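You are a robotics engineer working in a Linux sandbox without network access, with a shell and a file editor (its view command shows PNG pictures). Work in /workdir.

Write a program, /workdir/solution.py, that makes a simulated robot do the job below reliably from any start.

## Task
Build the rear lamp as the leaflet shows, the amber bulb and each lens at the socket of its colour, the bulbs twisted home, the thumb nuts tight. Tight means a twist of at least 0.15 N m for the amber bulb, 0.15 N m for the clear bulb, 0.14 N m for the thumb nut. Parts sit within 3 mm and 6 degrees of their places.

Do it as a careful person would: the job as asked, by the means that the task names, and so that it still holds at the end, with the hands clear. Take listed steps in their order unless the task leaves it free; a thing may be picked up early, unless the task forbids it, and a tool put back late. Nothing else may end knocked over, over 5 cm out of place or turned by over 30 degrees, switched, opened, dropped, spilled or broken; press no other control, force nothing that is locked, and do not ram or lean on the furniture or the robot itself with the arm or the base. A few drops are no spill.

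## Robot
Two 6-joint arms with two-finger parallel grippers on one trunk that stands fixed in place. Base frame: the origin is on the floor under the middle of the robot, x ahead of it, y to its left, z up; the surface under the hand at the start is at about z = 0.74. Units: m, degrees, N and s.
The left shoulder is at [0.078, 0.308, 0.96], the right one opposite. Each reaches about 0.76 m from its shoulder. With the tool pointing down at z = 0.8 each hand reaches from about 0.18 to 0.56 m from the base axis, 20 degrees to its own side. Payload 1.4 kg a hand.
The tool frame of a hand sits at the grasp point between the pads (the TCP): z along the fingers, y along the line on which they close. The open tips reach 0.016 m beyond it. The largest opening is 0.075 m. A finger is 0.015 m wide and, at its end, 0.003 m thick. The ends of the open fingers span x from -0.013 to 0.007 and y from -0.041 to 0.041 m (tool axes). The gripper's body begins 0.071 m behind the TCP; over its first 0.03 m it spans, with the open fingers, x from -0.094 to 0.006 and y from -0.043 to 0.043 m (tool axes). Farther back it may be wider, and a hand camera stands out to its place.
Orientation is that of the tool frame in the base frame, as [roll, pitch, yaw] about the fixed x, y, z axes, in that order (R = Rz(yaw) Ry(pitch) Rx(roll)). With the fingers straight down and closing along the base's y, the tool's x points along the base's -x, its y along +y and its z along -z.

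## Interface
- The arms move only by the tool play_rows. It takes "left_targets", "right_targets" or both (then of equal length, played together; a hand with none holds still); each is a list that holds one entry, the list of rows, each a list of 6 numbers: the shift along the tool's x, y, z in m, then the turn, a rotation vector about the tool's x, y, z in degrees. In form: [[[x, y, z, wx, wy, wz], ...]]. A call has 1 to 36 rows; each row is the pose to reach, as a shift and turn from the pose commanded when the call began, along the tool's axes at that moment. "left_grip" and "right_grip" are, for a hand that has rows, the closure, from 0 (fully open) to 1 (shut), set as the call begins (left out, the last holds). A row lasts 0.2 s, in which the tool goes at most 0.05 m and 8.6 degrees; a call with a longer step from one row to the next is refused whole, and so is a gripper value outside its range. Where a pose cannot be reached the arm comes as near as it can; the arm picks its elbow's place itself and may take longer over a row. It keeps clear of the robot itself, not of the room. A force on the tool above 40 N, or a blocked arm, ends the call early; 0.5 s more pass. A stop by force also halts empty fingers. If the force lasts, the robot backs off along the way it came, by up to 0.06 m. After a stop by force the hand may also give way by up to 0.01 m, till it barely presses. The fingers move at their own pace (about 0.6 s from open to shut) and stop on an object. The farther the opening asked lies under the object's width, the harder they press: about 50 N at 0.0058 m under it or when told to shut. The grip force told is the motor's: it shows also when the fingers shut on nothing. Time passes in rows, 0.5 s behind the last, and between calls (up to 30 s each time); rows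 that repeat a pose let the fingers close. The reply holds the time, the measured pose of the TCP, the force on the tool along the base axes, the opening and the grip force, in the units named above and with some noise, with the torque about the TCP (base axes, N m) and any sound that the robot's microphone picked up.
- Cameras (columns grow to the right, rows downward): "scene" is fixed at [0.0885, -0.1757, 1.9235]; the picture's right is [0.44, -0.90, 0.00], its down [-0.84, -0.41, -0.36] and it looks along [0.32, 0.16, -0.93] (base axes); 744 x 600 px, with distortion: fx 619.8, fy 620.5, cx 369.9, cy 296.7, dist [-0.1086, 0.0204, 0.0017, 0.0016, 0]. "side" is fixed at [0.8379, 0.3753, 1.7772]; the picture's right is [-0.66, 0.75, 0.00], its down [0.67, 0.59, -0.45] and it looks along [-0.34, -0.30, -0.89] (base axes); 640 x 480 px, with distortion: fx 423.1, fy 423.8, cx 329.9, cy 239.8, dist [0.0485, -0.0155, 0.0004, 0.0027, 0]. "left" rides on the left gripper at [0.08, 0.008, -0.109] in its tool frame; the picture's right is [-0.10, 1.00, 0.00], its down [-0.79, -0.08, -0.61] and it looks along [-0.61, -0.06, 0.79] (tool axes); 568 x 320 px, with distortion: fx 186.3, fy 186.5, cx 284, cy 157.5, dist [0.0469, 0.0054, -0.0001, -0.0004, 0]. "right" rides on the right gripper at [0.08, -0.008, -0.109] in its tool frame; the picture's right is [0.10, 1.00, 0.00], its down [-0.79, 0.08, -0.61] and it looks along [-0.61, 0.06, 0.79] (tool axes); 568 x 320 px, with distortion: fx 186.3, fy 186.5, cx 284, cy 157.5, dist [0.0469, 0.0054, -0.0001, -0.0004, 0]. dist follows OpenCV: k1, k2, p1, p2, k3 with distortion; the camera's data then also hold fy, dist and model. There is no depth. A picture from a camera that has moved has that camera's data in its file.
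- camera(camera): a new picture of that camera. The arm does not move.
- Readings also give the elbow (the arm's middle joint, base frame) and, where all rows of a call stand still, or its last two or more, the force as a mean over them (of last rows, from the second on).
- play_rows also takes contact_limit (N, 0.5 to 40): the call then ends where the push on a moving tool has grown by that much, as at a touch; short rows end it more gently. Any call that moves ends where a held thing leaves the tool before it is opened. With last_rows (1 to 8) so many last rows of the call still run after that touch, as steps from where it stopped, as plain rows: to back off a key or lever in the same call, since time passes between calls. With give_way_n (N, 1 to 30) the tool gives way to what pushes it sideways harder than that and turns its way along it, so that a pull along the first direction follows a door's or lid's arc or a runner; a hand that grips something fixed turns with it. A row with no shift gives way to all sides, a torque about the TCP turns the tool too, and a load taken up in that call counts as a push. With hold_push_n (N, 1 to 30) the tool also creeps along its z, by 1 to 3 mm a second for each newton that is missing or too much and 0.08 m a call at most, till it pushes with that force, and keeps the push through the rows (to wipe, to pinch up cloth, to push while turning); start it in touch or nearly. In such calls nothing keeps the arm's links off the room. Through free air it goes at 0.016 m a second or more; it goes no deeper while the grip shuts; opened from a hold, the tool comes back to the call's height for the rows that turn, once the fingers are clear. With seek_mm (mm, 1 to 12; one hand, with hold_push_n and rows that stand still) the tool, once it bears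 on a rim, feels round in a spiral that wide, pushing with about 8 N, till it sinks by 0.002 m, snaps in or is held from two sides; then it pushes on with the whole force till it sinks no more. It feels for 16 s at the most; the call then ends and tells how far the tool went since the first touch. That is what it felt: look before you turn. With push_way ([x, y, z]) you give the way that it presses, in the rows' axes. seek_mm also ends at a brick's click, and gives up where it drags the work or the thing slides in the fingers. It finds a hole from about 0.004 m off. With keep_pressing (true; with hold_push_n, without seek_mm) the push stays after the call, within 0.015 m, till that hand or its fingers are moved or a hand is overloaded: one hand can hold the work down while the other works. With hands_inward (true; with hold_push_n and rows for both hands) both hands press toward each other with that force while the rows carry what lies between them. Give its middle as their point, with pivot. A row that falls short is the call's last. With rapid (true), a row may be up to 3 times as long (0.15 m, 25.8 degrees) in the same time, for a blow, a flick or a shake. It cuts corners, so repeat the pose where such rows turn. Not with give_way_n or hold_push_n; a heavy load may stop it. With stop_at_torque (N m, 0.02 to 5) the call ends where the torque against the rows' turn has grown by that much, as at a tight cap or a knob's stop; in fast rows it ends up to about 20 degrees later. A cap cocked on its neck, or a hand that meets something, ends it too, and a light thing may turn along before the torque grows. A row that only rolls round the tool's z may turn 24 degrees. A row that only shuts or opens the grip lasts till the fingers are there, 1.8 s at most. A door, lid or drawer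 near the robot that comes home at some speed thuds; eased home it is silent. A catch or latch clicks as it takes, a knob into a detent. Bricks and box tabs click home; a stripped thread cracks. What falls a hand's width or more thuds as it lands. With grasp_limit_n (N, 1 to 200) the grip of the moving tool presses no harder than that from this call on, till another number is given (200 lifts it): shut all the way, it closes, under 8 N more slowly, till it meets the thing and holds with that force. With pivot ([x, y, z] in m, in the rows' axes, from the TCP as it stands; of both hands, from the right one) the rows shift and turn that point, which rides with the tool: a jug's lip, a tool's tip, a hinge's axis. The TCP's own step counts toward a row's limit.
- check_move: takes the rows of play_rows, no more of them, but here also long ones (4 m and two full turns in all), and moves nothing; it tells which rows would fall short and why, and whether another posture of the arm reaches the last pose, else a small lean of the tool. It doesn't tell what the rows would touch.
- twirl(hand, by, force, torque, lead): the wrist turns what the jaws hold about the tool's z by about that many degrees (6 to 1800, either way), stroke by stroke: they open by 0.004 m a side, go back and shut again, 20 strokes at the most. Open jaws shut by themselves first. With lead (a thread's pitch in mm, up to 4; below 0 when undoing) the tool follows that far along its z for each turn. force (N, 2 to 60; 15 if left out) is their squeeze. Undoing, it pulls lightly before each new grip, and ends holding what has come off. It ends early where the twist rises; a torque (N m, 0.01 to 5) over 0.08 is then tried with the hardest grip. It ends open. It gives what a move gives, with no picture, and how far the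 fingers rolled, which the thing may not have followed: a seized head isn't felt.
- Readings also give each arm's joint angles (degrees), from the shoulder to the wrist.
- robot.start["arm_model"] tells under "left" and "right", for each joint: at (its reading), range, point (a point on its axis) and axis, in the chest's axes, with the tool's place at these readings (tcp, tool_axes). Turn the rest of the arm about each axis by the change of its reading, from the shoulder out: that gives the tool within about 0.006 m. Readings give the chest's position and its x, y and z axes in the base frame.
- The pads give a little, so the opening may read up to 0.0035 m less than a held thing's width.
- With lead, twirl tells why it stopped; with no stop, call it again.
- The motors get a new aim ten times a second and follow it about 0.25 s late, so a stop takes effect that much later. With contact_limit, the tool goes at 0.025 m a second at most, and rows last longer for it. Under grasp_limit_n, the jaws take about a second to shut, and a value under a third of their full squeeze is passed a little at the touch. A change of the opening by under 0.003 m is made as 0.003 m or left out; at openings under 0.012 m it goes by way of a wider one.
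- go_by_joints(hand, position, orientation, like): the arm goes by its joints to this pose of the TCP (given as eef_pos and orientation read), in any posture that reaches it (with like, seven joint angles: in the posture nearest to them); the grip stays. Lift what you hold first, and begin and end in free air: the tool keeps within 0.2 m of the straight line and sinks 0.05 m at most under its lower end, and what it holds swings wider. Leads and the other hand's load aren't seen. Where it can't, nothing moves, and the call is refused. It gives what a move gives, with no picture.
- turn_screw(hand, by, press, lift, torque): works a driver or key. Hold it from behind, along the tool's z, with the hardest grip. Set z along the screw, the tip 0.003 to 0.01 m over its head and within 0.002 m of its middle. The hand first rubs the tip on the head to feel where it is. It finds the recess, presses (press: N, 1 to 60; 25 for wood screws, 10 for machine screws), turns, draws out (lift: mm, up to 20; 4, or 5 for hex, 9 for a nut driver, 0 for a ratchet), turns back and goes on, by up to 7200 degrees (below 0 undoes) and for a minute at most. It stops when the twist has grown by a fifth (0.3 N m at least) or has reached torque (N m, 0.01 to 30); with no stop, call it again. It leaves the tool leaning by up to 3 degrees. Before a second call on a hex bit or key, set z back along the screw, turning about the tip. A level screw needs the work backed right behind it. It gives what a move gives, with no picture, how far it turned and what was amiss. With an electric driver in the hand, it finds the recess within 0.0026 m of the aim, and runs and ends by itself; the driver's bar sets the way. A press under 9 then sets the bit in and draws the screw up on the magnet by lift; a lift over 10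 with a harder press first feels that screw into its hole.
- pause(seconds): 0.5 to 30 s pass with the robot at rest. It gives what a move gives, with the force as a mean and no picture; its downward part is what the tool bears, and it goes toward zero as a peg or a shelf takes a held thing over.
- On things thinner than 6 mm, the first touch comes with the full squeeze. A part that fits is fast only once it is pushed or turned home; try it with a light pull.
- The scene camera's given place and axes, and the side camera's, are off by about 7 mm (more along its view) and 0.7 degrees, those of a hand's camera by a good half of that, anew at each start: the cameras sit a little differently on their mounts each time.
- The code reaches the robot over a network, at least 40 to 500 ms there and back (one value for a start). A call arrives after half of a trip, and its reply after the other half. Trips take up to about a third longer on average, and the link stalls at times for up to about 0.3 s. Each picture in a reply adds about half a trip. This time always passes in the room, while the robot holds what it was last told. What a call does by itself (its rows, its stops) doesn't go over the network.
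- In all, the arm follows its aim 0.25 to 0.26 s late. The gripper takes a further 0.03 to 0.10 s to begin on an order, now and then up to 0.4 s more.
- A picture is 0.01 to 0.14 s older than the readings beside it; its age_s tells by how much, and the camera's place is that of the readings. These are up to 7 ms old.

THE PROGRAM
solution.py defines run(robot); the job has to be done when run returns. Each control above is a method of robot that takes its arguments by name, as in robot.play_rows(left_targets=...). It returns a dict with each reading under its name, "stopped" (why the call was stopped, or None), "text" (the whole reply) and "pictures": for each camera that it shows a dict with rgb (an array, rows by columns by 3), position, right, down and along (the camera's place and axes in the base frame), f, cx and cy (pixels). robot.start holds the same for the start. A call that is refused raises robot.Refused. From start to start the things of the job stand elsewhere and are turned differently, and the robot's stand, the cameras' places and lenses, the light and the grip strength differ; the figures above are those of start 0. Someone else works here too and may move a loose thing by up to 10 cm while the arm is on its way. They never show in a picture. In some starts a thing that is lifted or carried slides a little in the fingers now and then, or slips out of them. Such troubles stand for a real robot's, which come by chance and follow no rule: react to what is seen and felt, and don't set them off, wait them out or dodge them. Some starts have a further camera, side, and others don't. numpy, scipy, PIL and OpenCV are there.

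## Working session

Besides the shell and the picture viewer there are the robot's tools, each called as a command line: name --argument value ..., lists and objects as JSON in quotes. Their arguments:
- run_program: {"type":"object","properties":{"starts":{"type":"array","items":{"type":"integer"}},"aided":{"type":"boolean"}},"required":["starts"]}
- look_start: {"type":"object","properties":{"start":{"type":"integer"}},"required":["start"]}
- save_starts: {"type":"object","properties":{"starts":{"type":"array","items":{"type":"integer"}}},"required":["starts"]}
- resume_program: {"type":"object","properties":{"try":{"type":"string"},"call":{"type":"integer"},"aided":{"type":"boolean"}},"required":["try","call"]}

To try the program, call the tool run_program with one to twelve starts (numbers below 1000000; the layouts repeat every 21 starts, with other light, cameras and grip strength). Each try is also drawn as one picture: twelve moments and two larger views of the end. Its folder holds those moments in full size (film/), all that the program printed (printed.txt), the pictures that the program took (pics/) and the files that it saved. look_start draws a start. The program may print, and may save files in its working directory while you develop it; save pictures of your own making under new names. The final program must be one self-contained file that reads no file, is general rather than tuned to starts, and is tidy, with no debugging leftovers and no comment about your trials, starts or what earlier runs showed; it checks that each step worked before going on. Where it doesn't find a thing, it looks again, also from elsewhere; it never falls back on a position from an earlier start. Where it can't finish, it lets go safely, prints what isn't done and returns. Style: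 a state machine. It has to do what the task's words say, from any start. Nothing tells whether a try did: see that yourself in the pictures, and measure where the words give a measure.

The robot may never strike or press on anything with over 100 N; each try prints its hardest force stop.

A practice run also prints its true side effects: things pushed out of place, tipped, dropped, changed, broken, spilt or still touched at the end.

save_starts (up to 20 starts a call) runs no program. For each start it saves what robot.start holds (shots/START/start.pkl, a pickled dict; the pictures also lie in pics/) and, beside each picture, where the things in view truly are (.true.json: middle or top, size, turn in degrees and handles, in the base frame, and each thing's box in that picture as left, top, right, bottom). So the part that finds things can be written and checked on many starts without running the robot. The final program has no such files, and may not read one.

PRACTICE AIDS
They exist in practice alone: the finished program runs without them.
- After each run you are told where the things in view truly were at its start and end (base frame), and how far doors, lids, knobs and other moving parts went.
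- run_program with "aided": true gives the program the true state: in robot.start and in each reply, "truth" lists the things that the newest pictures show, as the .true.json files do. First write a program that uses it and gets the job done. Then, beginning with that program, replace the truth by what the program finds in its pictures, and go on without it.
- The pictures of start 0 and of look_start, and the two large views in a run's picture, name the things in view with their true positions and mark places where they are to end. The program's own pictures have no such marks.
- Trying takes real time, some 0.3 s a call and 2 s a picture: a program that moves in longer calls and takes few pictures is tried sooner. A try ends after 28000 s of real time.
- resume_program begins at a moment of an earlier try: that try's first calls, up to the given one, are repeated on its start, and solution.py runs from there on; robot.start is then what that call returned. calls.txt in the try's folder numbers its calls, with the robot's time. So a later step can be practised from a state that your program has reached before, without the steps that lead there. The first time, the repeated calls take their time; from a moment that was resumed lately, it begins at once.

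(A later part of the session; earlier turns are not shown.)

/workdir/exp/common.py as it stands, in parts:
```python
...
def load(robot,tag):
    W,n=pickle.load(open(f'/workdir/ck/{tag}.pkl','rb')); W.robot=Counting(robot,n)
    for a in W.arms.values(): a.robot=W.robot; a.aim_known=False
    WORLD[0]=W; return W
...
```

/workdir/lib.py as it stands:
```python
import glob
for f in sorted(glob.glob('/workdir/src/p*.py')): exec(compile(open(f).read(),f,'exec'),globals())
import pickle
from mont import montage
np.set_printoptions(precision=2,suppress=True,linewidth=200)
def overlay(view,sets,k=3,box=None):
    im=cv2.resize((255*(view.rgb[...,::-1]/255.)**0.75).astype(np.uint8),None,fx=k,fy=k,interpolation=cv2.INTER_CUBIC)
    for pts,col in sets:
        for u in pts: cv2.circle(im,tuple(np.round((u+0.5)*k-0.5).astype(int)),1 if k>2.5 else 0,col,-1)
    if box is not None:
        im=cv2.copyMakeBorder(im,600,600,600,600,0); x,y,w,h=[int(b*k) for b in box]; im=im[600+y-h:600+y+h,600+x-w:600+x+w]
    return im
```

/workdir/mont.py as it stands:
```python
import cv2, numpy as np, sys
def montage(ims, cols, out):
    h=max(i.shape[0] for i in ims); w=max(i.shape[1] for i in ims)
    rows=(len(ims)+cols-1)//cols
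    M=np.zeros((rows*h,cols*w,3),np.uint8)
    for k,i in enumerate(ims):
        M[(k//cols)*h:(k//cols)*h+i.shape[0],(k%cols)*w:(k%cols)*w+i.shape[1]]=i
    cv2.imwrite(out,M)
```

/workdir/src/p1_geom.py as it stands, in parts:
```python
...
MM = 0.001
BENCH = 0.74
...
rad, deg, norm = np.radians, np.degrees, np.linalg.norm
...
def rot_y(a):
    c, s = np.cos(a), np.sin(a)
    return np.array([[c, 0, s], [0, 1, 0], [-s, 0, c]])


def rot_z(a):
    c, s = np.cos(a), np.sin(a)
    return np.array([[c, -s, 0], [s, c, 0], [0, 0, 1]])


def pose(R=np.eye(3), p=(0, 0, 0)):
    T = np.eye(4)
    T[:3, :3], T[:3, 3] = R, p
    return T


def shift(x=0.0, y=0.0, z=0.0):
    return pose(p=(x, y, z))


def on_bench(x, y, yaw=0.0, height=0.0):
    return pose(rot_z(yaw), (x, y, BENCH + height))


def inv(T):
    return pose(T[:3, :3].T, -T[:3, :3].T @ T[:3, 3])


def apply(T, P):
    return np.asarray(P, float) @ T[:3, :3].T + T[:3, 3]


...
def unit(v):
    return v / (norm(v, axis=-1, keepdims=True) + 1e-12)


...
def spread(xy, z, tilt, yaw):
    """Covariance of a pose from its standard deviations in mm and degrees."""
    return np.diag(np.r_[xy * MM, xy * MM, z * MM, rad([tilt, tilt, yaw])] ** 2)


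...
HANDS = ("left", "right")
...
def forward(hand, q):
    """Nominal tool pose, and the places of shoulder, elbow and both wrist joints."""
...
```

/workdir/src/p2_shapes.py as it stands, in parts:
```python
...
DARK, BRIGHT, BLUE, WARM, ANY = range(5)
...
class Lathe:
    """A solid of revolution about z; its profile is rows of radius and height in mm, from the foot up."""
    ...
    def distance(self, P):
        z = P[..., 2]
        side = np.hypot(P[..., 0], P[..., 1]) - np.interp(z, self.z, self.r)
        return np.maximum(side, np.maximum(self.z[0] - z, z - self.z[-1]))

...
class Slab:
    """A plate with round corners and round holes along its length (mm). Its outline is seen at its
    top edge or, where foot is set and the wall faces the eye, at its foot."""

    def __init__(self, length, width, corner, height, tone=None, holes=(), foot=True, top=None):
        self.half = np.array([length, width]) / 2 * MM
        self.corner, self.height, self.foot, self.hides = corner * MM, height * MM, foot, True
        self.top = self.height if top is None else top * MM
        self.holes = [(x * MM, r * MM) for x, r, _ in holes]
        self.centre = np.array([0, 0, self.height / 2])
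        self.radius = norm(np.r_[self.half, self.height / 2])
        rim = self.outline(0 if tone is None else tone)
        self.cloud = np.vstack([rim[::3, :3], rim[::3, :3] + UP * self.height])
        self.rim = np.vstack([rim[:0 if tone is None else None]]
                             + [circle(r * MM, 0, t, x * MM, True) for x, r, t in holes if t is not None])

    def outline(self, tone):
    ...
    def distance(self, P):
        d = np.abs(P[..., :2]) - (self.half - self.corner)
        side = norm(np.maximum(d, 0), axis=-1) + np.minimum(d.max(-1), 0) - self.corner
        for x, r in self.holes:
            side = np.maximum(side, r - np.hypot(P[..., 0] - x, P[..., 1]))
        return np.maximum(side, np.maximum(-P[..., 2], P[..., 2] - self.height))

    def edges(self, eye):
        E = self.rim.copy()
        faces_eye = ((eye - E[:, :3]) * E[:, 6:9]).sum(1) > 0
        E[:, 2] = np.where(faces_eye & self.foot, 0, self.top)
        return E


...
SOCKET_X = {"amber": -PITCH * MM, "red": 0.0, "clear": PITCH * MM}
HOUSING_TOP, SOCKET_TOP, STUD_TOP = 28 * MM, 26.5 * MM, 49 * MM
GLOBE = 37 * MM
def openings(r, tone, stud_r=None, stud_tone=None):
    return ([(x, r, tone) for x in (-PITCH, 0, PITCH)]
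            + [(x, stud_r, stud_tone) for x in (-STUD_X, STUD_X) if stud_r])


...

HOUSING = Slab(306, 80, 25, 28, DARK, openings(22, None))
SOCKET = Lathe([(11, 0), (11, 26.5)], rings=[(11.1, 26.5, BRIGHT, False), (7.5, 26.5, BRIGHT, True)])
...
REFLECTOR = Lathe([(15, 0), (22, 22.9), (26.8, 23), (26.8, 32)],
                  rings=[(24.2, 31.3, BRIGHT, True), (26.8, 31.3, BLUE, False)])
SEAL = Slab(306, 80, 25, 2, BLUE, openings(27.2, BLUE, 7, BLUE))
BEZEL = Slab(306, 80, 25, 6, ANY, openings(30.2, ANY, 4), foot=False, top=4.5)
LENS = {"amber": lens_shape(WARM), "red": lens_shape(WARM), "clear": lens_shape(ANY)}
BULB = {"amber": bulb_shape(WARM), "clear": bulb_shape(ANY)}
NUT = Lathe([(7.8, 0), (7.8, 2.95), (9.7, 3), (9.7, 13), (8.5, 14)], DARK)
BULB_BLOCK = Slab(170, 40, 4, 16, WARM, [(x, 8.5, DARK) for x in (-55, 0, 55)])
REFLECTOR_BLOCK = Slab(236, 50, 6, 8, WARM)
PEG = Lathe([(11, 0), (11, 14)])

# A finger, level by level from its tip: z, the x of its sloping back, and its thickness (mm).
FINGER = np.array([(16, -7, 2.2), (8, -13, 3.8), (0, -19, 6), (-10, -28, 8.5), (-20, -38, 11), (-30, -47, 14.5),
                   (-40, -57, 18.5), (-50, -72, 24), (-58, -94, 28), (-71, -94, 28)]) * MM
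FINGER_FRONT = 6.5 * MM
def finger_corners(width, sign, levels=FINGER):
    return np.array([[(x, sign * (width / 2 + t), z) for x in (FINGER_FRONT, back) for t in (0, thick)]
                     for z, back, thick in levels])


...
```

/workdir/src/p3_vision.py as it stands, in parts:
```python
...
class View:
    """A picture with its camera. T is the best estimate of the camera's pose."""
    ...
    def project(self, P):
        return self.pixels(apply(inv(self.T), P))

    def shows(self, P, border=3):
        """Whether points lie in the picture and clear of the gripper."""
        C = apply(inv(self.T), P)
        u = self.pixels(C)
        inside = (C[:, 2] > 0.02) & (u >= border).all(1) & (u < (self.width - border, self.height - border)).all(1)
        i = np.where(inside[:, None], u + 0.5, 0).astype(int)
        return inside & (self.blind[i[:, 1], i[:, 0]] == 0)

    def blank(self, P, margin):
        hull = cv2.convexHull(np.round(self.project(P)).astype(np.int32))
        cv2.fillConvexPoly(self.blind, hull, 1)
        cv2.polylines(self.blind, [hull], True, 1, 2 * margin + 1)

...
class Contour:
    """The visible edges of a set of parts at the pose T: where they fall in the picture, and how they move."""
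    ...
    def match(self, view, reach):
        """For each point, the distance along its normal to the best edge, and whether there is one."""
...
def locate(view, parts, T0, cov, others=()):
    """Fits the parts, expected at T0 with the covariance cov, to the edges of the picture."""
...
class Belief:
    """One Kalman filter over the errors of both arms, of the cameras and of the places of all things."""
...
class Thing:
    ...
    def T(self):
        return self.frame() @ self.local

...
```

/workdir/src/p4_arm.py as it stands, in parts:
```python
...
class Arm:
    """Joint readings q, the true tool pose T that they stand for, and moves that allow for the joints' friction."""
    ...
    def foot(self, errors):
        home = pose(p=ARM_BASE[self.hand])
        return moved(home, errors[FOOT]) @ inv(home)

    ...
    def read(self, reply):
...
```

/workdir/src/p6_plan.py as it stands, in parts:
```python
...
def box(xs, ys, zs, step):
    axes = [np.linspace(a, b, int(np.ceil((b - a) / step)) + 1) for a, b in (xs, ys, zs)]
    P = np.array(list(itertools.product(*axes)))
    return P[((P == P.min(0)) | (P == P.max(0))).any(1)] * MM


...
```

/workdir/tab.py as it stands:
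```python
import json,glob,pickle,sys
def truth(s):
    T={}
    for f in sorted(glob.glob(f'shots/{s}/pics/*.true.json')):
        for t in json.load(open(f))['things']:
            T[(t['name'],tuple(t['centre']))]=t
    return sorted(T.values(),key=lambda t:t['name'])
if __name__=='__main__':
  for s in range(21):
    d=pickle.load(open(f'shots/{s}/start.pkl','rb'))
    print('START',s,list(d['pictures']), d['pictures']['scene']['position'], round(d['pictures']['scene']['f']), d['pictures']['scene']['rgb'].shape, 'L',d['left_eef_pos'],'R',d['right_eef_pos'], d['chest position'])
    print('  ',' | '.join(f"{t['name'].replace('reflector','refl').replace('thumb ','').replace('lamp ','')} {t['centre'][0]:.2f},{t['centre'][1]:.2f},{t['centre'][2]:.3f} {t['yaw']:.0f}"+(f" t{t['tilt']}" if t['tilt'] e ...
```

View /workdir/v/m1.png

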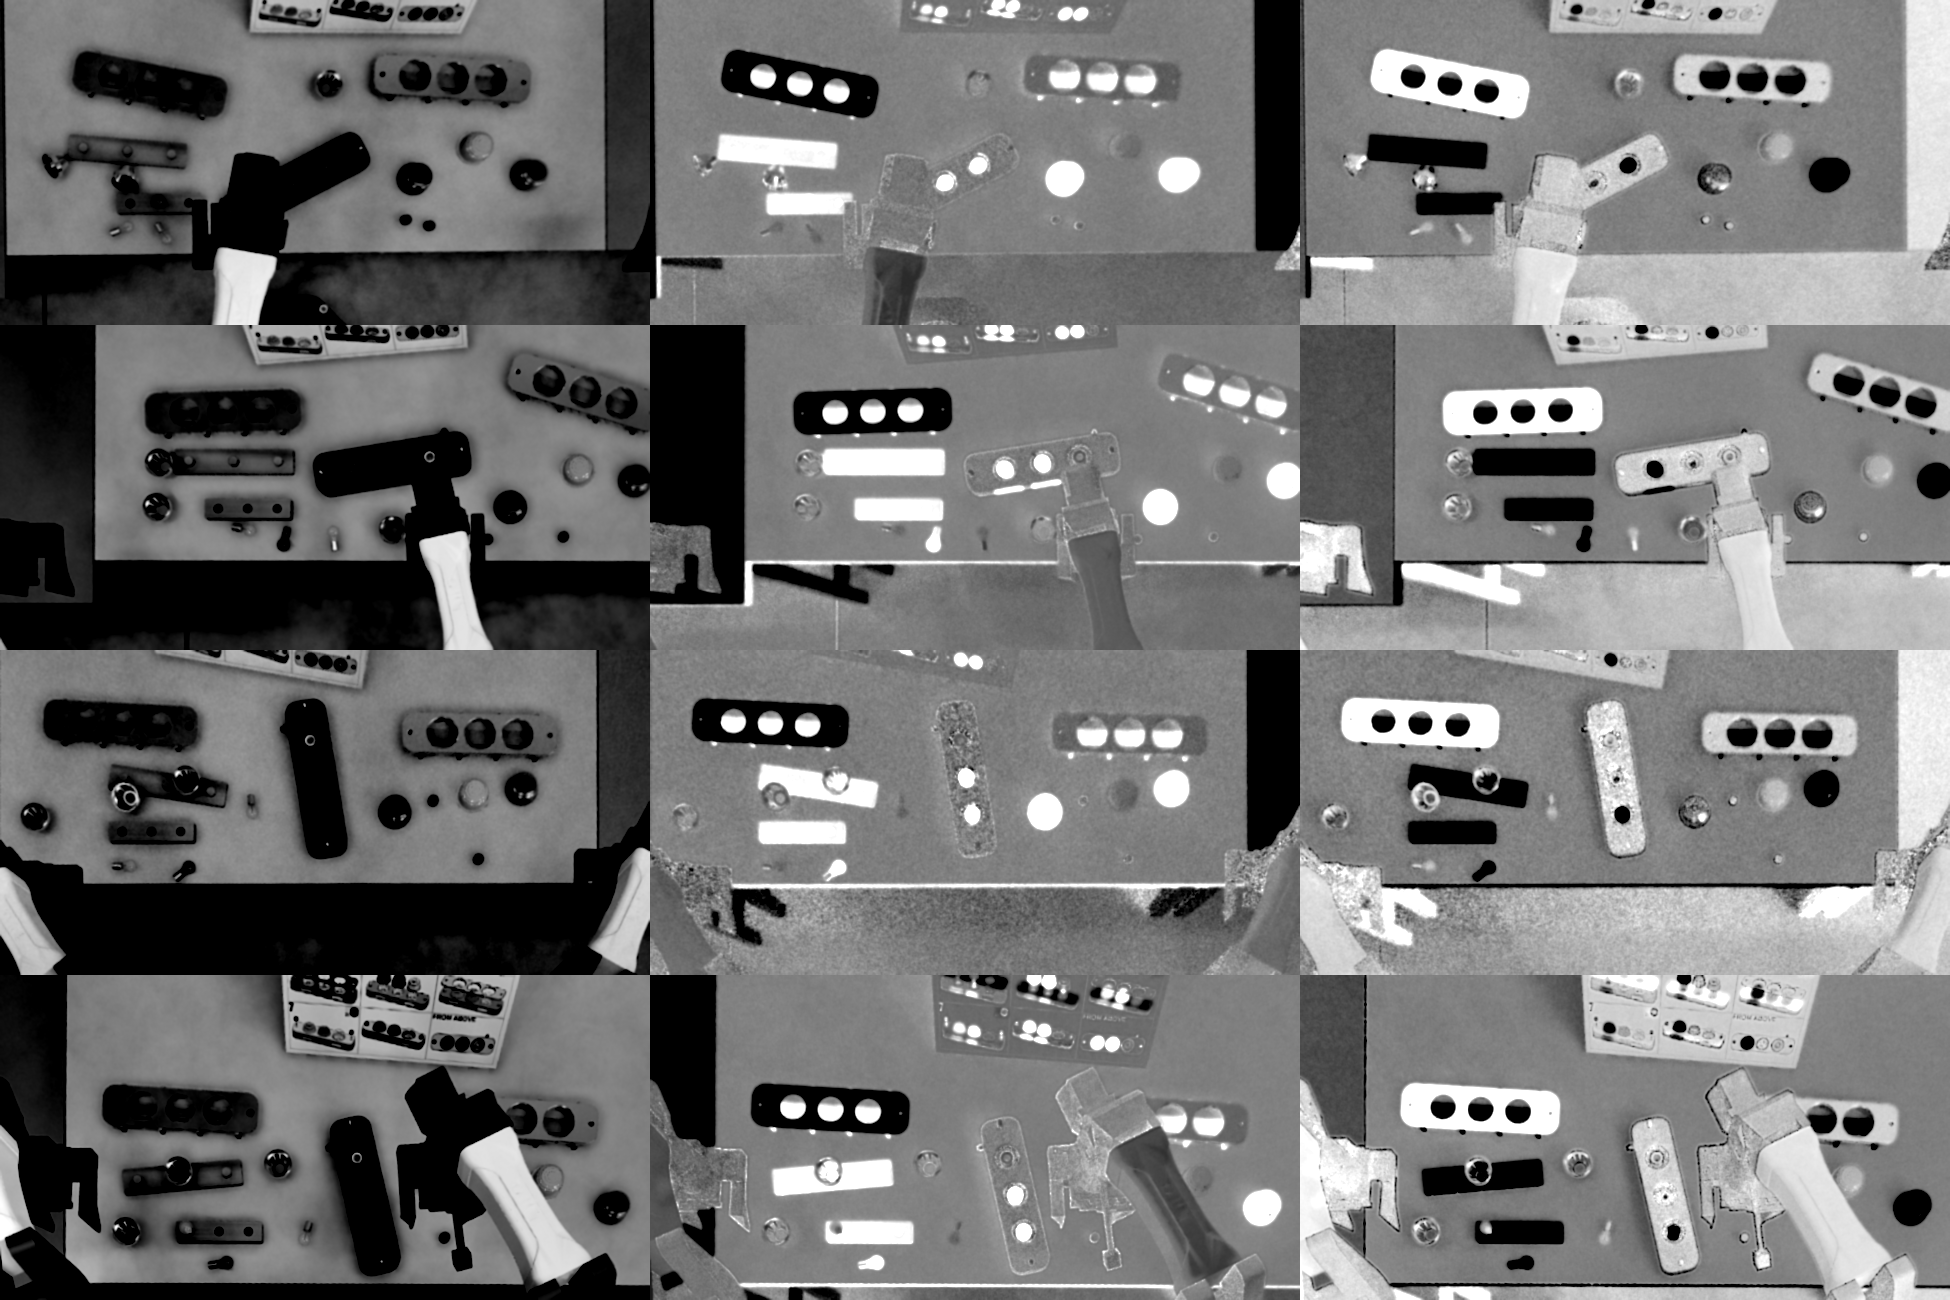

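```bash
cd /workdir; cat > r4.py <<'E'
exec(open('lib.py').read())
import tab,collections
S=collections.defaultdict(list)
for s in range(40):
    d=pickle.load(open(f'shots/{s}/start.pkl','rb')); v=View(d['pictures']['scene']); T=tab.truth(s)
    X,Y=np.meshgrid(np.arange(.85,.2,-.004),np.arange(.68,-.62,-.004),indexing='ij')
    def feat(P):
        u=v.project(P).astype(np.float32); im=cv2.remap(v.rgb,u[...,0],u[...,1],cv2.INTER_LINEAR).astype(np.float32)
        F=np.log(im+8); return np.stack([F.mean(-1),F[...,0]-F[...,1],F[...,2]-F[...,1]],-1)
    F=feat(np.stack([X,Y,X*0+BENCH],-1)); core=(X>.42)&(X<.75)&(abs(Y)<.5); m=np.median(F[core],0)
    for t in json.load(open(f'shots/{s}/pics/000_scene.true.json'))['things'] if (json:=__import__('json')) else 0:
        l,tp,r,b=t['box']; c=np.array([(l+r)/2,(tp+b)/2])-.5; C=np.array(t['centre']); off=c-v.project(C)
        n=t['name']; R=rot_z(rad(t['yaw']))
        if t['size'][0]>.3: P=[C+R@np.array([x,y,.006*('hous' in n)]) for x in(-.12,-.115,.115,.12) for y in np.linspace(-.02,.02,5)]
        elif 'block' in n: P=[C+R@np.array([x,y,.004]) for x in(-.03,.03) for y in np.linspace(-.01,.01,5)]
        else: q=t['size'][0]*.25; P=[C+(x,y,0) for x in np.linspace(-q,q,7) for y in np.linspace(-q,q,7)]
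        u=(v.project(np.array(P))+off).astype(np.float32)[None]; im=cv2.remap(v.rgb,u[...,0],u[...,1],cv2.INTER_LINEAR).astype(np.float32)[0]; f=np.log(im+8); f=np.stack([f.mean(-1),f[...,0]-f[...,1],f[...,2]-f[...,1]],-1)-m
        S[n+('^' if 'bulb'==n[-4:] and not t['tilt'] else '')].append(np.median(f,0))
for n,a in S.items(): a=np.array(a); print(f'{n:18}',len(a),' | '.join(str(np.percentile(a[:,k],[5,50,95])) for k in range(3)))
E
python3 r4.py
```

```text
Traceback (most recent call last):
  File "/workdir/r4.py", line 12, in <module>
    l,tp,r,b=t['box']; c=np.array([(l+r)/2,(tp+b)/2])-.5; C=np.array(t['centre']); off=c-v.project(C)
             ~^^^^^^^
KeyError: 'box'
```

```bash
cd /workdir; sed -i "s/        l,tp,r,b=t\['box'\]/        if 'box' not in t: continue\n        l,tp,r,b=t['box']/" r4.py; python3 r4.py; python3 -c "
import tab
for s in range(40):
  for t in tab.truth(s):
    if t['name'] in('leaflet','seal rest','bezel rest'): print(s,t)
" | cut -c1-200 | head
```

```text
lamp housing       40 [-1.19 -1.01 -0.69] | [-0.03 -0.01  0.01] | [0.09 0.11 0.13]
reflector bowl     117 [-1.05 -0.54 -0.34] | [-0.    0.03  0.23] | [-0.24 -0.03  0.05]
amber lens         40 [-0.61 -0.53 -0.26] | [0.46 0.5  0.53] | [-1.59 -1.3  -0.91]
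clear lens         39 [0.02 0.09 0.14] | [-0.04 -0.03 -0.02] | [0.07 0.08 0.09]
blue seal          40 [-0.54 -0.49 -0.45] | [-0.86 -0.81 -0.78] | [0.6  0.62 0.64]
chrome bezel       40 [-0.24 -0.09  0.43] | [-0.06 -0.05 -0.03] | [0.11 0.13 0.15]
amber bulb         31 [-0.98 -0.88 -0.67] | [0.55 0.65 0.7 ] | [-1.08 -0.92 -0.64]
clear bulb         71 [-0.26 -0.15 -0.04] | [-0.04 -0.03 -0.02] | [0.04 0.06 0.08]
thumb nut          75 [-1.12 -0.85 -0.68] | [-0.05 -0.03 -0.01] | [0.1  0.12 0.14]
bulb block         40 [-0.54 -0.29 -0.2 ] | [0.21 0.22 0.26] | [-0.41 -0.35 -0.29]
reflector block    36 [-0.63 -0.19 -0.12] | [-0.02  0.2   0.23] | [-0.37 -0.33  0.1 ]
red lens           37 [-1.11 -0.97 -0.33] | [0.66 1.57 1.75] | [-0.04 -0.01  0.09]
amber bulb^        8 [-0.82 -0.71 -0.53] | [0.56 0.62 0.65] | [-1.02 -0.93 -0.81]
clear bulb^        8 [-0.23 -0.11  0.26] | [-0.02  0.02  0.06] | [0.01 0.06 0.11]
bezel rest         1 [0.09 0.09 0.09] | [-0.01 -0.01 -0.01] | [0.01 0.01 0.01]
spark plug carton  1 [-1.22 -1.22 -1.22] | [-0.28 -0.28 -0.28] | [0.06 0.06 0.06]
21 {'name': 'bezel rest', 'centre': [0.584, -0.371, 0.748], 'size': [0.244, 0.088, 0.017], 'yaw': -100.0, 'tilt': 0, 'foot_top_z': [0.74, 0.757], 'box': [337, 124, 394, 171]}
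```

```bash
cd /workdir; cat runs/*/pics/*.true.json 2>/dev/null | head -c 300; echo; grep -rho '{[^{]*"leaflet"[^}]*}' runs shots start0 2>/dev/null| head -3; grep -l leaflet -r shots --include=*.json | head; ls runs/023_start0/pics; python3 - <<'E'
exec(open('lib.py').read())
d=pickle.load(open('shots/0/start.pkl','rb')); 
a=View(d['pictures']['scene']); b=View(d['pictures']['side'])
cv2.imwrite('v/m1.png',cv2.resize(b.rgb[...,::-1],None,fx=1.5,fy=1.5))
def ray(v,u):
    x=cv2.undistortPoints(np.array([[u]],float),np.array([[v.focal[0],0,v.centre[0]],[0,v.focal[1],v.centre[1]],[0,0,1]]),v.dist)[0,0]; return v.T[:3,:3]@np.r_[x,1]
for u in((384,213),(571,298)):
    r=ray(a,u); print(a.T[:3,3]+r*(BENCH-a.T[2,3])/r[2])
for u in((424,83),(638,175)):
    r=ray(a,u); print([a.T[:3,3]+r*(z-a.T[2,3])/r[2] for z in(1.0,1.006)])
E
```

```text
474_right.json
474_right.png
481_left.json
481_left.png
483_left.json
483_left.png
485_left.json
485_left.png
[0.68 0.08 0.74]
[ 0.67 -0.35  0.74]
[array([0.83, 0.08, 1.  ]), array([0.83, 0.08, 1.01])]
[array([ 0.82, -0.34,  1.  ]), array([ 0.82, -0.34,  1.01])]
```

```bash
cd /workdir; python3 - <<'E'
import re
s=open('src/p2_shapes.py').read()
s=s.replace('''    """A plate with round corners and round holes along its length (mm). Its outline is seen at its
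    top edge or, where foot is set and the wall faces the eye, at its foot."""

    def __init__(self, length, width, corner, height, tone=None, holes=(), foot=True, top=None):
        self.half = np.array([length, width]) / 2 * MM
        self.corner, self.height, self.foot, self.hides = corner * MM, height * MM, foot, True
        self.top = self.height if top is None else top * MM
''','''    """A plate with round corners and round holes along its length (mm). Its outline is seen at its
    top edge or, where the wall faces the eye, at its foot; a mirroring wall shows only the height seen_at."""

    def __init__(self, length, width, corner, height, tone=None, holes=(), fillet=0, seen_at=None):
        self.half = np.array([length, width]) / 2 * MM
        self.corner, self.height, self.fillet, self.hides = corner * MM, height * MM, fillet * MM, True
        self.levels = (0, self.height) if seen_at is None else (seen_at * MM, seen_at * MM)
''')
s=s.replace('''        faces_eye = ((eye - E[:, :3]) * E[:, 6:9]).sum(1) > 0
        E[:, 2] = np.where(faces_eye & self.foot, 0, self.top)
        return E
''','''        out, up = unit(np.c_[((eye - E[:, :3]) * E[:, 6:9]).sum(1), np.full(len(E), eye[2])]).T
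        E[:, 2] = np.where(out > 0, *self.levels) + self.fillet * (np.sign(out) - out)
        E[:, :3] += E[:, 6:9] * self.fillet * (up - 1)[:, None]
        return E
''')
s=s.replace('HOUSING_TOP, SOCKET_TOP, STUD_TOP = 28 * MM, 26.5 * MM, 49 * MM','STUD_TOP = 49 * MM')
s=s.replace('HOUSING = Slab(306, 80, 25, 28, DARK, openings(22, None))','HOUSING = Slab(306, 80, 25, 30, DARK, openings(22, None), fillet=3)')
s=s.replace('foot=False, top=4.5)','seen_at=4.5)')
s=s.replace('''PEG = Lathe([(11, 0), (11, 14)])
''','''PEG = Lathe([(11, 0), (11, 14)])
REST_SPINE, REST_BAR = Slab(244, 30, 1, 8), Slab(9, 88, 1, 17)
LEAFLET = Slab(170, 430, 1, 270)
LEAFLET_SHEET = np.array([(x, y, z) for x, z in ((-85, 0), (80, 270)) for y in (-215, 215)]) * MM
''')
open('src/p2_shapes.py','w').write(s)
E
cat > f1.py <<'E'
exec(open('lib.py').read())
import sys
for f,Hp in(('020_start0/S_h',(.395,-.0325,66)),('020_start0/S_g',(.395,-.0325,66)),('021_start0/S_ra',(.395,-.0325,66)),('021_start0/S_rb',(.395,-.0325,66)),('021_start0/S_rc',(.395,-.0325,66))):
    p,C,T,w=pickle.load(open(f'runs/{f}.pkl','rb')); v=View(p); v.T=C
    for sign in (1, -1):
        for near, far in itertools.pairwise(apply(T, finger_corners(w, sign))): v.blank(np.vstack([near, far]), 3)
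    H=on_bench(Hp[0],Hp[1],rad(Hp[2])); S=locate(v,[(SEAL,np.eye(4))],H@shift(z=.03),spread(2,2,.5,.5),[(HOUSING,H)]+[(REFLECTOR,H@shift(x,0,.008)) for x in SOCKET_X.values()])
    H=S.T@shift(z=-.03); o=[]
    for fil in(0,1.5,3,4.5):
        sh=Slab(306,80,25,30,DARK,openings(22,None),fillet=fil); c=Contour(v,[(sh,np.eye(4))],H,[(SEAL,S.T)]); m,ok=c.match(v,3); foot=ok&(c.points[:,2]<.75)
        o.append((fil,round(np.median(m[foot]),2),foot.sum()))
    print(f,round(S.fit,2),S.T[:3,3]*1e3,o)
E
python3 f1.py
```

```text
020_start0/S_h 0.8 [394.92 -32.41 769.36] [(0, np.float64(-2.06), np.int64(46)), (1.5, np.float64(-0.93), np.int64(48)), (3, np.float64(0.2), np.int64(49)), (4.5, np.float64(1.32), np.int64(50))]
020_start0/S_g 0.77 [394.7  -32.09 769.66] [(0, np.float64(-2.33), np.int64(71)), (1.5, np.float64(-1.16), np.int64(73)), (3, np.float64(-0.03), np.int64(72)), (4.5, np.float64(1.09), np.int64(68))]
021_start0/S_ra 0.65 [394.5  -33.29 769.61] [(0, np.float64(-0.58), np.int64(83)), (1.5, np.float64(-0.31), np.int64(83)), (3, np.float64(-0.07), np.int64(83)), (4.5, np.float64(0.17), np.int64(83))]
021_start0/S_rb 0.73 [394.34 -32.87 769.36] [(0, np.float64(-0.23), np.int64(82)), (1.5, np.float64(0.05), np.int64(82)), (3, np.float64(0.31), np.int64(82)), (4.5, np.float64(0.67), np.int64(82))]
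021_start0/S_rc 0.67 [395.05 -33.03 769.97] [(0, np.float64(-0.36), np.int64(82)), (1.5, np.float64(-0.2), np.int64(82)), (3, np.float64(0.04), np.int64(83)), (4.5, np.float64(0.31), np.int64(83))]
```

```bash
cd /workdir; cat > src/p4b_survey.py <<'E'
# ---------------------------------------------------------------- finding things on the bench

def ramp(x, low, high):
    return np.clip((x - low) / (high - low), 0, 1)


def lying(shape_tilt, height, x=0.0, y=0.0, yaw=0.0, along=0.0):
    """The pose of a round thing on its side: the point along its axis lies at the height over x, y."""
    R = rot_z(yaw) @ rot_y(rad(shape_tilt))
    return pose(R, np.array([x, y, BENCH + height]) - R[:, 2] * along)


def bulb_lying(x, y, yaw):
    return lying(82, 13 * MM, x, y, yaw, GLOBE)


def reflector_lying(x, y, yaw):
    return lying(62.8, 20.6 * MM, x, y, yaw, 16 * MM)


class Overview:
    """Tells the stuffs in a picture by their colour against the bench, and finds things by their plan."""
    FAR, NEAR, WIDE = 0.95, 0.15, 0.8

    def __init__(self, view):
        self.view = view
        r, g, b = cv2.split(np.log(cv2.GaussianBlur(view.rgb.astype(np.float32), (0, 0), 0.6) + 8))
        colour = np.dstack([(r + g + b) / 3, r - g, b - g])
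        P = self.grid(0.01, 0).reshape(-1, 3)
        P = P[view.shows(P) & (np.abs(P[:, 0] - 0.55) < 0.2) & (np.abs(P[:, 1]) < 0.55)]
        column, row = np.round(view.project(P)).astype(int).T
        x, y = np.meshgrid(np.linspace(-1, 1, view.width), np.linspace(-1, 1, view.height))
        terms, samples = np.dstack([x ** 0, x, y, x * x, x * y, y * y]), colour[row, column]
        bench = np.median(samples, 0)
        for tolerance in (1.5, 1, 0.7):
            plain = (np.abs(samples - bench) / (0.12, 0.05, 0.05)).max(1) < tolerance
            smooth = np.linalg.lstsq(terms[row, column][plain], samples[plain], rcond=None)[0]
            bench = terms[row, column] @ smooth
        light, red, blue = cv2.split((colour - terms @ smooth).astype(np.float32))
        grey = ramp(blue, 0.015, 0.05) * ramp(np.abs(red), 0.25, 0.12)
        self.stuffs = {
            "bench": ramp(np.abs(light), 0.35, 0.25) * ramp(np.hypot(red, blue), 0.08, 0.05),
            "black": ramp(light, -0.4, -0.65) * grey,
            "blue": ramp(red, -0.3, -0.6) * ramp(blue, 0.25, 0.45),
            "grey": grey * ramp(light, -0.7, -0.45),
            "paper": grey * ramp(light, -0.05, 0.05),
            "wood": ramp(red, 0.08, 0.15) * ramp(red, 0.45, 0.35) * ramp(blue, -0.15, -0.25),
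            "amber": ramp(red, 0.33, 0.42) * ramp(blue, -0.45, -0.65),
            "red": ramp(red, 0.5, 0.8) * ramp(blue, -0.6, -0.3),
            "chrome": np.maximum(ramp(light, -0.25, -0.45), grey * ramp(light, 0, -0.2))
                      * ramp(blue, -0.3, -0.15) * ramp(np.abs(red), 0.35, 0.2)}
        self.free = 1 - view.blind

    def grid(self, step, height):
        x, y = np.meshgrid(np.arange(self.NEAR, self.FAR, step), np.arange(-self.WIDE, self.WIDE, step), indexing="ij")
        return np.dstack([x, y, np.full_like(x, BENCH + height)])

    def sample(self, stuff, P):
        u = self.view.project(P).astype(np.float32)
        return cv2.remap(self.stuffs[stuff] * self.free, u[..., 0], u[..., 1], cv2.INTER_LINEAR)

    def bench_edges(self):
        """The x of the bench's front, and the y of its right and its left end."""
        P = self.grid(2 * MM, 0)
        xs, ys, bench = P[:, 0, 0], P[0, :, 1], self.sample("bench", P)
        front = xs[np.argmax(cv2.blur(bench[:, np.abs(ys) < 0.45], (1, 3)).mean(1) > 0.4)]
        inside = ys[bench[(xs > front) & (xs < front + 0.4)].mean(0) > 0.4]
        return front, inside[0], inside[-1]

    def cover(self, P, margin=1, inside=True):
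        """Rules out the part of the picture that the points span, or all but that part."""
        hull = cv2.convexHull(np.round(self.view.project(P)).astype(np.int32))
        mask = cv2.polylines(cv2.fillConvexPoly(np.zeros_like(self.free), hull, 1), [hull], True, 1, 2 * margin + 1)
        self.free = self.free * (mask != inside)

    def find(self, stuff, shape, poses, height, allowed=None):
        """The best place for the section of a shape at a height, in one of the poses about the origin, and its score."""
        step = 4 * MM if shape.radius > 0.08 else 2 * MM
        P = self.grid(step, height)
        plan, n = self.sample(stuff, P), int((shape.radius + 0.02 + norm(apply(poses[0], shape.centre)[:2])) / step)
        x, y = np.mgrid[-n:n + 1, -n:n + 1] * step
        best = (-1, None)
        for T in poses:
            d = shape.distance(apply(inv(T), np.dstack([x, y, np.full_like(x, BENCH + height)])))
            within, around = d < -0.5 * MM, (d > 3 * MM) & (d < 10 * MM)
            score = cv2.filter2D(plan, -1, within / within.sum() - around / around.sum(), borderType=cv2.BORDER_CONSTANT)
            if allowed is not None:
                score[~allowed(P)] = -1
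            i = np.unravel_index(score.argmax(), score.shape)
            if score[i] > best[0]:
                best = score[i], shift(*P[i][:2]) @ T
        return best


E
cat > s1.py <<'E'
exec(open('lib.py').read())
import tab,sys,time,collections
def turns(h,n,span=np.pi): return [on_bench(0,0,a,h) for a in np.arange(n)*span/n]
res=collections.defaultdict(list)
for s in map(int,sys.argv[1:]) if sys.argv[1:] else range(40):
    d=pickle.load(open(f'shots/{s}/start.pkl','rb')); v=View(d['pictures']['scene']); T=tab.truth(s); t0=time.time()
    O=Overview(v); f,r,l=O.bench_edges()
    class R: start=d
    for h in HANDS:
        a=Arm(R,h,Belief()); _,pts=forward(h,a.q); b=box((-55,55),(-55,55),(-55,55),200)
        for p,q in itertools.pairwise(pts): O.cover(np.vstack([p+b,q+b]))
        O.cover(np.vstack([apply(a.T,box((-110,15),(-80,80),(-190,20),300))])); O.cover(apply(a.T,box((0,120),(-30,30),(-140,-90),300)))
    O.cover(np.array([(x,y,BENCH) for x in(f+.002,1.) for y in(r+.006,l-.006)]),0,False)
    out=[]
    def F(name,stuff,shape,poses,h,cover=True,allowed=None):
        sc,P=O.find(stuff,shape,poses,h,allowed)
        if cover: O.cover(apply(P,shape.cloud))
        out.append((name,sc,P,apply(P,shape.centre))); return P
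    F('lamp housing','black',HOUSING,turns(0,45),.02); F('blue seal','blue',SEAL,turns(.017,45),.018); F('chrome bezel','grey',BEZEL,turns(.017,45),.021)
    for k in(1,2): O.cover(apply(out[k][2]@shift(z=-.017),Slab(250,94,1,17).cloud))
    P=F('leaflet','paper',LEAFLET,[on_bench(0,0,a) for a in rad(np.arange(-20,21,2))],.01,False); O.cover(apply(P,LEAFLET_SHEET),4)
    P=F('reflector block','wood',REFLECTOR_BLOCK,turns(0,45),.006,False); keep=O.free; O.cover(apply(P,REFLECTOR_BLOCK.cloud)); B=F('bulb block','wood',BULB_BLOCK,turns(0,45),.012,False); O.free=keep
    for c,st in(('red','red'),('amber','amber'),('clear','grey')): F(c+' lens',st if c!='clear' else 'paper',LENS[c],turns(0,1),.018)
    for k in range(4): F('reflector bowl','chrome',REFLECTOR,turns(0,1),.026)
    for k in range(3): F('thumb nut','black',NUT,turns(0,1),.009)
    for c,st in(('amber','amber'),('amber','amber'),('clear','grey'),('clear','grey'),('clear','grey')):
        s1,P1=O.find(st,BULB[c],[bulb_lying(0,0,a) for a in rad(np.arange(0,360,15))],.011)
        holes=apply(B,[(x,0,0) for x in(-.055,0,.055)])
        s2,P2=O.find(st,BULB[c],turns(.004,1),.041,lambda P:norm(P[...,None,:2]-holes[:,:2],axis=-1).min(-1)<.006)
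        sc,P=max((s1,P1),(s2,P2),key=lambda o:o[0]); O.cover(apply(P,BULB[c].cloud),2); out.append((c+' bulb',sc,P,apply(P,BULB[c].centre)))
    def err(n,c): return min([np.array(t['centre'])-c for t in T if t['name']==n]or[np.ones(3)],key=lambda e:norm(e))
    off=np.median([err(n,c) for n,_,_,c in out if n!='leaflet'][:9],0)*(1,1,0)
    txt=[]
    for n,sc,P,c in out:
        e=err(n,c+off); ok=norm(e)<.02 or n=='leaflet'; res[n,ok].append(sc)
        if not ok and sc>.2: txt.append(f'FALSE {n} {sc:.2f} {c[:2]}')
    for t in T:
        if any(n==t['name'] for n,*_ in out) and not any(n==t['name'] and norm(c+off-t['centre'])<.02 for n,_,_,c in out):
            u=np.round(v.project(np.array(t['centre'])-off)).astype(int); O2=O.free[min(u[1],599),min(u[0],743)]; txt.append(f"MISS{'' if O2 else '(cov)'} {t['name']} {t['centre'][:2]}")
    print(s,f'{f:.3f} {r:.2f} {l:.2f} lf {out[3][2][:2,3]} {time.time()-t0:.0f}s',' | '.join(txt))
for k in sorted(res): print(k,len(res[k]),np.percentile(res[k],[0,10,50,90,100]))
E
python3 s1.py 2>&1 | cut -c1-260
```

```text
0 0.282 -0.62 0.58 lf [ 0.81 -0.15] 3s FALSE clear lens 0.54 [ 0.68 -0.1 ] | FALSE reflector bowl 0.36 [0.31 0.41] | FALSE thumb nut 0.54 [ 0.69 -0.04] | FALSE thumb nut 0.37 [ 0.7 -0. ] | FALSE thumb nut 0.29 [0.7  0.02] | FALSE clear bulb 0.80 [0.92 0.12] | 
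1 0.376 -0.57 0.63 lf [ 0.88 -0.08] 3s MISS(cov) clear bulb [0.392, 0.132] | MISS(cov) reflector bowl [0.514, 0.11] | MISS(cov) thumb nut [0.536, -0.2] | MISS(cov) thumb nut [0.437, -0.186]
2 0.366 -0.62 0.59 lf [ 0.86 -0.11] 3s FALSE clear lens 0.28 [0.92 0.14] | FALSE reflector bowl 0.23 [ 0.56 -0.33] | FALSE clear bulb 0.66 [0.85 0.13] | FALSE clear bulb 0.62 [0.79 0.12] | FALSE clear bulb 0.61 [ 0.58 -0.37] | MISS(cov) clear bulb [0.436, 0.24
3 0.228 -0.65 0.55 lf [ 0.87 -0.15] 3s FALSE clear lens 0.52 [0.74 0.01] | FALSE reflector bowl 0.51 [ 0.7  -0.13] | FALSE reflector bowl 0.48 [ 0.7  -0.28] | FALSE reflector bowl 0.44 [0.92 0.15] | FALSE thumb nut 0.84 [0.91 0.1 ] | FALSE thumb nut 0.77 [0.8 
4 0.380 -0.71 0.49 lf [ 0.87 -0.04] 3s FALSE reflector block 0.96 [0.57 0.21] | FALSE reflector bowl 0.33 [0.45 0.18] | MISS(cov) clear bulb [0.443, 0.185] | MISS(cov) reflector bowl [0.439, -0.111] | MISS(cov) thumb nut [0.424, -0.297] | MISS(cov) thumb nut [
5 0.344 -0.67 0.53 lf [ 0.87 -0.18] 3s FALSE clear lens 0.28 [0.92 0.07] | FALSE reflector bowl 0.21 [ 0.51 -0.37] | FALSE clear bulb 0.69 [0.8  0.05] | FALSE clear bulb 0.57 [ 0.57 -0.28] | MISS clear bulb [0.456, 0.273] | MISS(cov) clear lens [0.548, -0.26] 
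6 0.334 -0.61 0.57 lf [0.87 0.02] 3s FALSE reflector bowl 0.20 [0.43 0.33] | MISS(cov) amber bulb [0.483, 0.248] | MISS(cov) amber lens [0.416, -0.455] | MISS(cov) clear bulb [0.433, 0.334]
7 0.378 -0.50 0.70 lf [0.89 0.04] 3s FALSE clear lens 0.42 [0.77 0.22] | FALSE reflector bowl 0.28 [0.77 0.14] | FALSE clear bulb 0.79 [ 0.77 -0.15] | FALSE clear bulb 0.78 [ 0.77 -0.1 ] | MISS clear bulb [0.416, 0.277] | MISS clear lens [0.54, -0.28]
8 0.284 -0.61 0.58 lf [ 0.83 -0.01] 3s FALSE reflector block 0.67 [0.47 0.33] | FALSE clear lens 0.41 [0.74 0.16] | FALSE reflector bowl 0.29 [ 0.44 -0.33] | FALSE thumb nut 0.47 [0.73 0.07] | FALSE clear bulb 0.76 [0.73 0.1 ] | FALSE clear bulb 0.76 [ 0.93 -0
9 0.402 -0.62 0.58 lf [0.91 0.02] 3s FALSE reflector bowl 0.24 [0.51 0.43] | MISS(cov) clear bulb [0.487, 0.445]
10 0.284 -0.71 0.49 lf [ 0.87 -0.19] 2s FALSE reflector bowl 0.25 [ 0.75 -0.05] | FALSE thumb nut 0.34 [ 0.76 -0.2 ] | FALSE clear bulb 0.83 [0.75 0.  ] | FALSE clear bulb 0.73 [0.88 0.06] | FALSE clear bulb 0.82 [0.81 0.05] | MISS(cov) bulb block [0.383, 0.17
11 0.384 -0.51 0.68 lf [0.89 0.15] 3s FALSE reflector bowl 0.26 [0.41 0.42] | FALSE clear bulb 0.27 [0.57 0.44] | MISS(cov) clear bulb [0.416, 0.431]
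12 0.374 -0.64 0.57 lf [ 0.87 -0.02] 2s FALSE reflector bowl 0.48 [ 0.58 -0.42] | FALSE thumb nut 0.61 [0.49 0.55] | FALSE thumb nut 0.42 [ 0.57 -0.38] | MISS(cov) amber bulb [0.418, 0.225] | MISS(cov) amber lens [0.545, -0.444] | MISS(cov) clear bulb [0.425, 
13 0.280 -0.52 0.69 lf [0.83 0.16] 3s FALSE clear lens 0.37 [0.74 0.36] | FALSE reflector bowl 0.39 [ 0.45 -0.22] | FALSE reflector bowl 0.31 [0.58 0.07] | FALSE thumb nut 0.41 [0.74 0.27] | FALSE amber bulb 0.25 [ 0.43 -0.4 ] | FALSE clear bulb 0.79 [0.74 0.3
14 0.320 -0.61 0.58 lf [ 0.88 -0.19] 3s FALSE bulb block 0.47 [0.41 0.32] | FALSE clear lens 0.52 [0.84 0.06] | FALSE reflector bowl 0.34 [0.35 0.35] | FALSE thumb nut 0.51 [0.89 0.04] | FALSE thumb nut 0.43 [ 0.78 -0.03] | FALSE thumb nut 0.31 [0.8  0.06] | F
15 0.348 -0.53 0.67 lf [ 0.87 -0.04] 3s FALSE reflector bowl 0.60 [0.48 0.43] | FALSE reflector bowl 0.42 [0.53 0.19] | FALSE thumb nut 0.71 [0.53 0.14] | MISS(cov) reflector bowl [0.486, 0.442]
16 0.396 -0.62 0.58 lf [0.88 0.  ] 3s MISS(cov) clear bulb [0.42, 0.303]
17 0.278 -0.60 0.59 lf [0.86 0.  ] 3s FALSE chrome bezel 0.33 [ 0.76 -0.05] | FALSE clear lens 0.35 [0.76 0.19] | FALSE reflector bowl 0.61 [ 0.59 -0.21] | FALSE reflector bowl 0.57 [ 0.61 -0.3 ] | FALSE clear bulb 0.84 [0.75 0.13] | FALSE clear bulb 0.79 [ 0.
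18 0.332 -0.52 0.69 lf [0.88 0.14] 3s FALSE reflector block 0.72 [0.55 0.39] | FALSE clear lens 0.41 [0.75 0.3 ] | FALSE reflector bowl 0.39 [0.39 0.34] | FALSE thumb nut 0.28 [0.77 0.2 ] | FALSE clear bulb 0.83 [0.76 0.24] | FALSE clear bulb 0.72 [0.76 0.17] 
19 0.358 -0.59 0.59 lf [ 0.85 -0.03] 3s FALSE reflector bowl 0.29 [0.4  0.36] | MISS(cov) clear bulb [0.431, 0.363]
20 0.378 -0.62 0.60 lf [ 0.88 -0.01] 3s FALSE reflector bowl 0.22 [ 0.59 -0.12] | FALSE clear bulb 0.23 [ 0.92 -0.23]
21 0.272 -0.60 0.58 lf [ 0.77 -0.12] 3s FALSE reflector block 0.95 [0.47 0.31] | FALSE clear lens 0.29 [0.56 0.  ] | FALSE reflector bowl 0.44 [0.31 0.3 ] | FALSE reflector bowl 0.27 [0.31 0.42] | FALSE thumb nut 0.24 [ 0.67 -0.03] | FALSE clear bulb 0.84 [0.6
22 0.378 -0.61 0.59 lf [ 0.87 -0.12] 3s FALSE reflector bowl 0.47 [0.55 0.23] | FALSE thumb nut 0.32 [0.54 0.19] | MISS(cov) amber bulb [0.495, 0.29] | MISS(cov) bulb block [0.495, 0.29] | MISS(cov) clear bulb [0.392, 0.132]
23 0.378 -0.61 0.58 lf [ 0.86 -0.1 ] 3s FALSE reflector bowl 0.22 [ 0.4 -0.3] | FALSE thumb nut 0.67 [0.49 0.56] | FALSE amber bulb 0.41 [ 0.54 -0.57] | FALSE clear bulb 0.39 [0.48 0.45] | MISS(cov) clear bulb [0.467, 0.465] | MISS(cov) thumb nut [0.414, -0.32
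24 0.234 -0.65 0.55 lf [ 0.82 -0.14] 3s FALSE chrome bezel 0.33 [0.91 0.22] | FALSE clear lens 0.55 [ 0.7  -0.04] | FALSE reflector bowl 0.44 [ 0.55 -0.48] | FALSE thumb nut 0.54 [ 0.7  -0.15] | FALSE thumb nut 0.50 [0.73 0.08] | FALSE thumb nut 0.42 [ 0.63 -0
25 0.384 -0.71 0.48 lf [ 0.87 -0.01] 3s FALSE clear lens 0.43 [0.48 0.35] | FALSE reflector bowl 0.33 [ 0.56 -0.47] | FALSE reflector bowl 0.31 [0.46 0.18] | FALSE clear bulb 0.83 [ 0.92 -0.26] | FALSE clear bulb 0.79 [ 0.87 -0.25] | FALSE clear bulb 0.50 [ 0.
26 0.330 -0.65 0.55 lf [ 0.88 -0.05] 3s FALSE reflector block 0.79 [0.56 0.33] | FALSE clear lens 0.48 [ 0.93 -0.21] | FALSE reflector bowl 0.51 [ 0.92 -0.28] | FALSE thumb nut 0.65 [ 0.88 -0.27] | FALSE clear bulb 0.70 [ 0.78 -0.08] | FALSE clear bulb 0.78 [ 
27 0.324 -0.62 0.57 lf [0.86 0.01] 3s FALSE reflector bowl 0.21 [0.42 0.32] | MISS(cov) amber bulb [0.483, 0.248] | MISS(cov) amber lens [0.416, -0.455] | MISS(cov) clear bulb [0.433, 0.334]
28 0.372 -0.51 0.69 lf [0.89 0.08] 3s FALSE clear lens 0.65 [ 0.92 -0.16] | FALSE reflector bowl 0.33 [ 0.79 -0.14] | FALSE thumb nut 0.49 [ 0.86 -0.15] | FALSE clear bulb 0.80 [0.77 0.21] | FALSE clear bulb 0.78 [0.77 0.15] | MISS clear bulb [0.416, 0.277] | 
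29 0.300 -0.63 0.57 lf [ 0.83 -0.04] 3s FALSE clear lens 0.35 [0.49 0.28] | FALSE reflector bowl 0.31 [ 0.48 -0.36] | FALSE reflector bowl 0.28 [ 0.41 -0.02] | FALSE thumb nut 0.40 [ 0.41 -0.34] | FALSE thumb nut 0.23 [0.74 0.05] | FALSE clear bulb 0.75 [0.75 
30 0.374 -0.62 0.58 lf [0.87 0.  ] 3s FALSE reflector bowl 0.47 [0.92 0.25] | FALSE reflector bowl 0.44 [0.87 0.24] | FALSE thumb nut 0.26 [ 0.51 -0.03] | FALSE amber bulb 0.32 [ 0.47 -0.52] | MISS(cov) clear bulb [0.459, 0.12] | MISS(cov) reflector bowl [0.45
31 0.288 -0.72 0.49 lf [ 0.87 -0.19] 3s FALSE reflector bowl 0.61 [ 0.51 -0.11] | FALSE reflector bowl 0.60 [0.53 0.22] | FALSE reflector bowl 0.22 [ 0.76 -0.06] | FALSE thumb nut 0.77 [ 0.51 -0.07] | FALSE clear bulb 0.76 [0.76 0.  ] | FALSE clear bulb 0.74 [
32 0.380 -0.52 0.69 lf [0.87 0.14] 3s FALSE reflector bowl 0.28 [0.41 0.43] | MISS(cov) clear bulb [0.416, 0.431]
33 0.386 -0.63 0.57 lf [ 0.89 -0.05] 3s FALSE clear lens 0.22 [0.92 0.19] | FALSE reflector bowl 0.65 [ 0.49 -0.39] | FALSE reflector bowl 0.77 [ 0.49 -0.45] | FALSE clear bulb 0.78 [ 0.48 -0.33] | MISS(cov) clear lens [0.468, -0.316] | MISS reflector bowl [0.
34 0.288 -0.51 0.69 lf [0.85 0.15] 3s FALSE clear lens 0.40 [0.73 0.23] | FALSE reflector bowl 0.32 [0.68 0.37] | FALSE reflector bowl 0.25 [0.74 0.29] | FALSE reflector bowl 0.20 [ 0.38 -0.29] | FALSE clear bulb 0.74 [0.76 0.37] | FALSE clear bulb 0.67 [0.73 
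35 0.330 -0.58 0.60 lf [ 0.88 -0.18] 3s FALSE amber lens 0.71 [ 0.5  -0.47] | FALSE clear lens 0.56 [0.85 0.07] | FALSE reflector bowl 0.42 [0.92 0.1 ] | FALSE thumb nut 0.66 [0.9  0.05] | FALSE clear bulb 0.76 [0.94 0.04] | FALSE clear bulb 0.75 [ 0.76 -0.29]
36 0.330 -0.53 0.68 lf [ 0.81 -0.03] 3s FALSE reflector bowl 0.33 [0.92 0.21] | FALSE amber bulb 0.22 [ 0.5 -0.4] | MISS(cov) clear bulb [0.373, 0.369]
37 0.378 -0.62 0.57 lf [ 0.86 -0.03] 3s FALSE clear lens 0.44 [0.88 0.22] | FALSE reflector bowl 0.42 [0.93 0.26] | FALSE thumb nut 0.77 [0.93 0.21] | FALSE clear bulb 0.82 [0.82 0.22] | MISS clear lens [0.554, -0.341]
38 0.272 -0.59 0.60 lf [ 0.87 -0.01] 3s FALSE chrome bezel 0.33 [ 0.75 -0.04] | FALSE clear lens 0.27 [0.76 0.21] | FALSE reflector bowl 0.68 [ 0.57 -0.47] | FALSE reflector bowl 0.49 [0.33 0.34] | FALSE clear bulb 0.88 [0.75 0.14] | FALSE clear bulb 0.72 [ 0.
39 0.340 -0.53 0.68 lf [0.89 0.11] 3s FALSE reflector block 0.74 [0.55 0.38] | FALSE clear lens 0.40 [0.75 0.29] | FALSE reflector bowl 0.39 [0.39 0.34] | FALSE thumb nut 0.40 [0.77 0.2 ] | FALSE amber bulb 0.21 [ 0.46 -0.4 ] | FALSE clear bulb 0.90 [0.76 0.23
('amber bulb', False) 51 [0.   0.   0.05 0.18 0.41]
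('amber bulb', np.True_) 29 [0.24 0.48 0.55 0.9  0.91]
('amber lens', False) 5 [0.02 0.07 0.16 0.5  0.71]
('amber lens', np.True_) 35 [0.46 0.67 0.73 0.8  0.85]
('blue seal', False) 1 [0.02 0.02 0.02 0.02 0.02]
('blue seal', np.True_) 39 [0.69 0.85 0.88 0.9  0.91]
('bulb block', False) 5 [0.01 0.01 0.08 0.32 0.47]
('bulb block', np.True_) 35 [0.43 0.67 0.84 0.87 0.9 ]
('chrome bezel', False) 3 [0.33 0.33 0.33 0.33 0.33]
('chrome bezel', np.True_) 37 [0.36 0.86 0.91 0.94 0.97]
('clear bulb', False) 87 [0.03 0.09 0.72 0.82 0.9 ]
('clear bulb', np.True_) 33 [0.34 0.42 0.73 0.81 0.84]
('clear lens', False) 23 [0.17 0.27 0.41 0.55 0.65]
('clear lens', np.True_) 17 [0.12 0.12 0.19 0.43 0.49]
('lamp housing', np.True_) 40 [0.27 0.35 0.77 0.8  0.85]
('leaflet', True) 40 [0.33 0.38 0.44 0.49 0.52]
('red lens', False) 5 [0.   0.   0.   0.09 0.14]
('red lens', np.True_) 35 [0.16 0.56 0.76 0.84 0.87]
('reflector block', False) 9 [0.02 0.05 0.72 0.95 0.96]
('reflector block', np.True_) 31 [0.57 0.69 0.87 0.96 0.98]
('reflector bowl', False) 62 [0.13 0.19 0.32 0.6  0.77]
('reflector bowl', np.True_) 98 [0.38 0.53 0.74 0.88 0.94]
('thumb nut', False) 64 [0.   0.   0.19 0.66 0.84]
('thumb nut', np.True_) 56 [0.29 0.5  0.6  0.7  0.85]
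```

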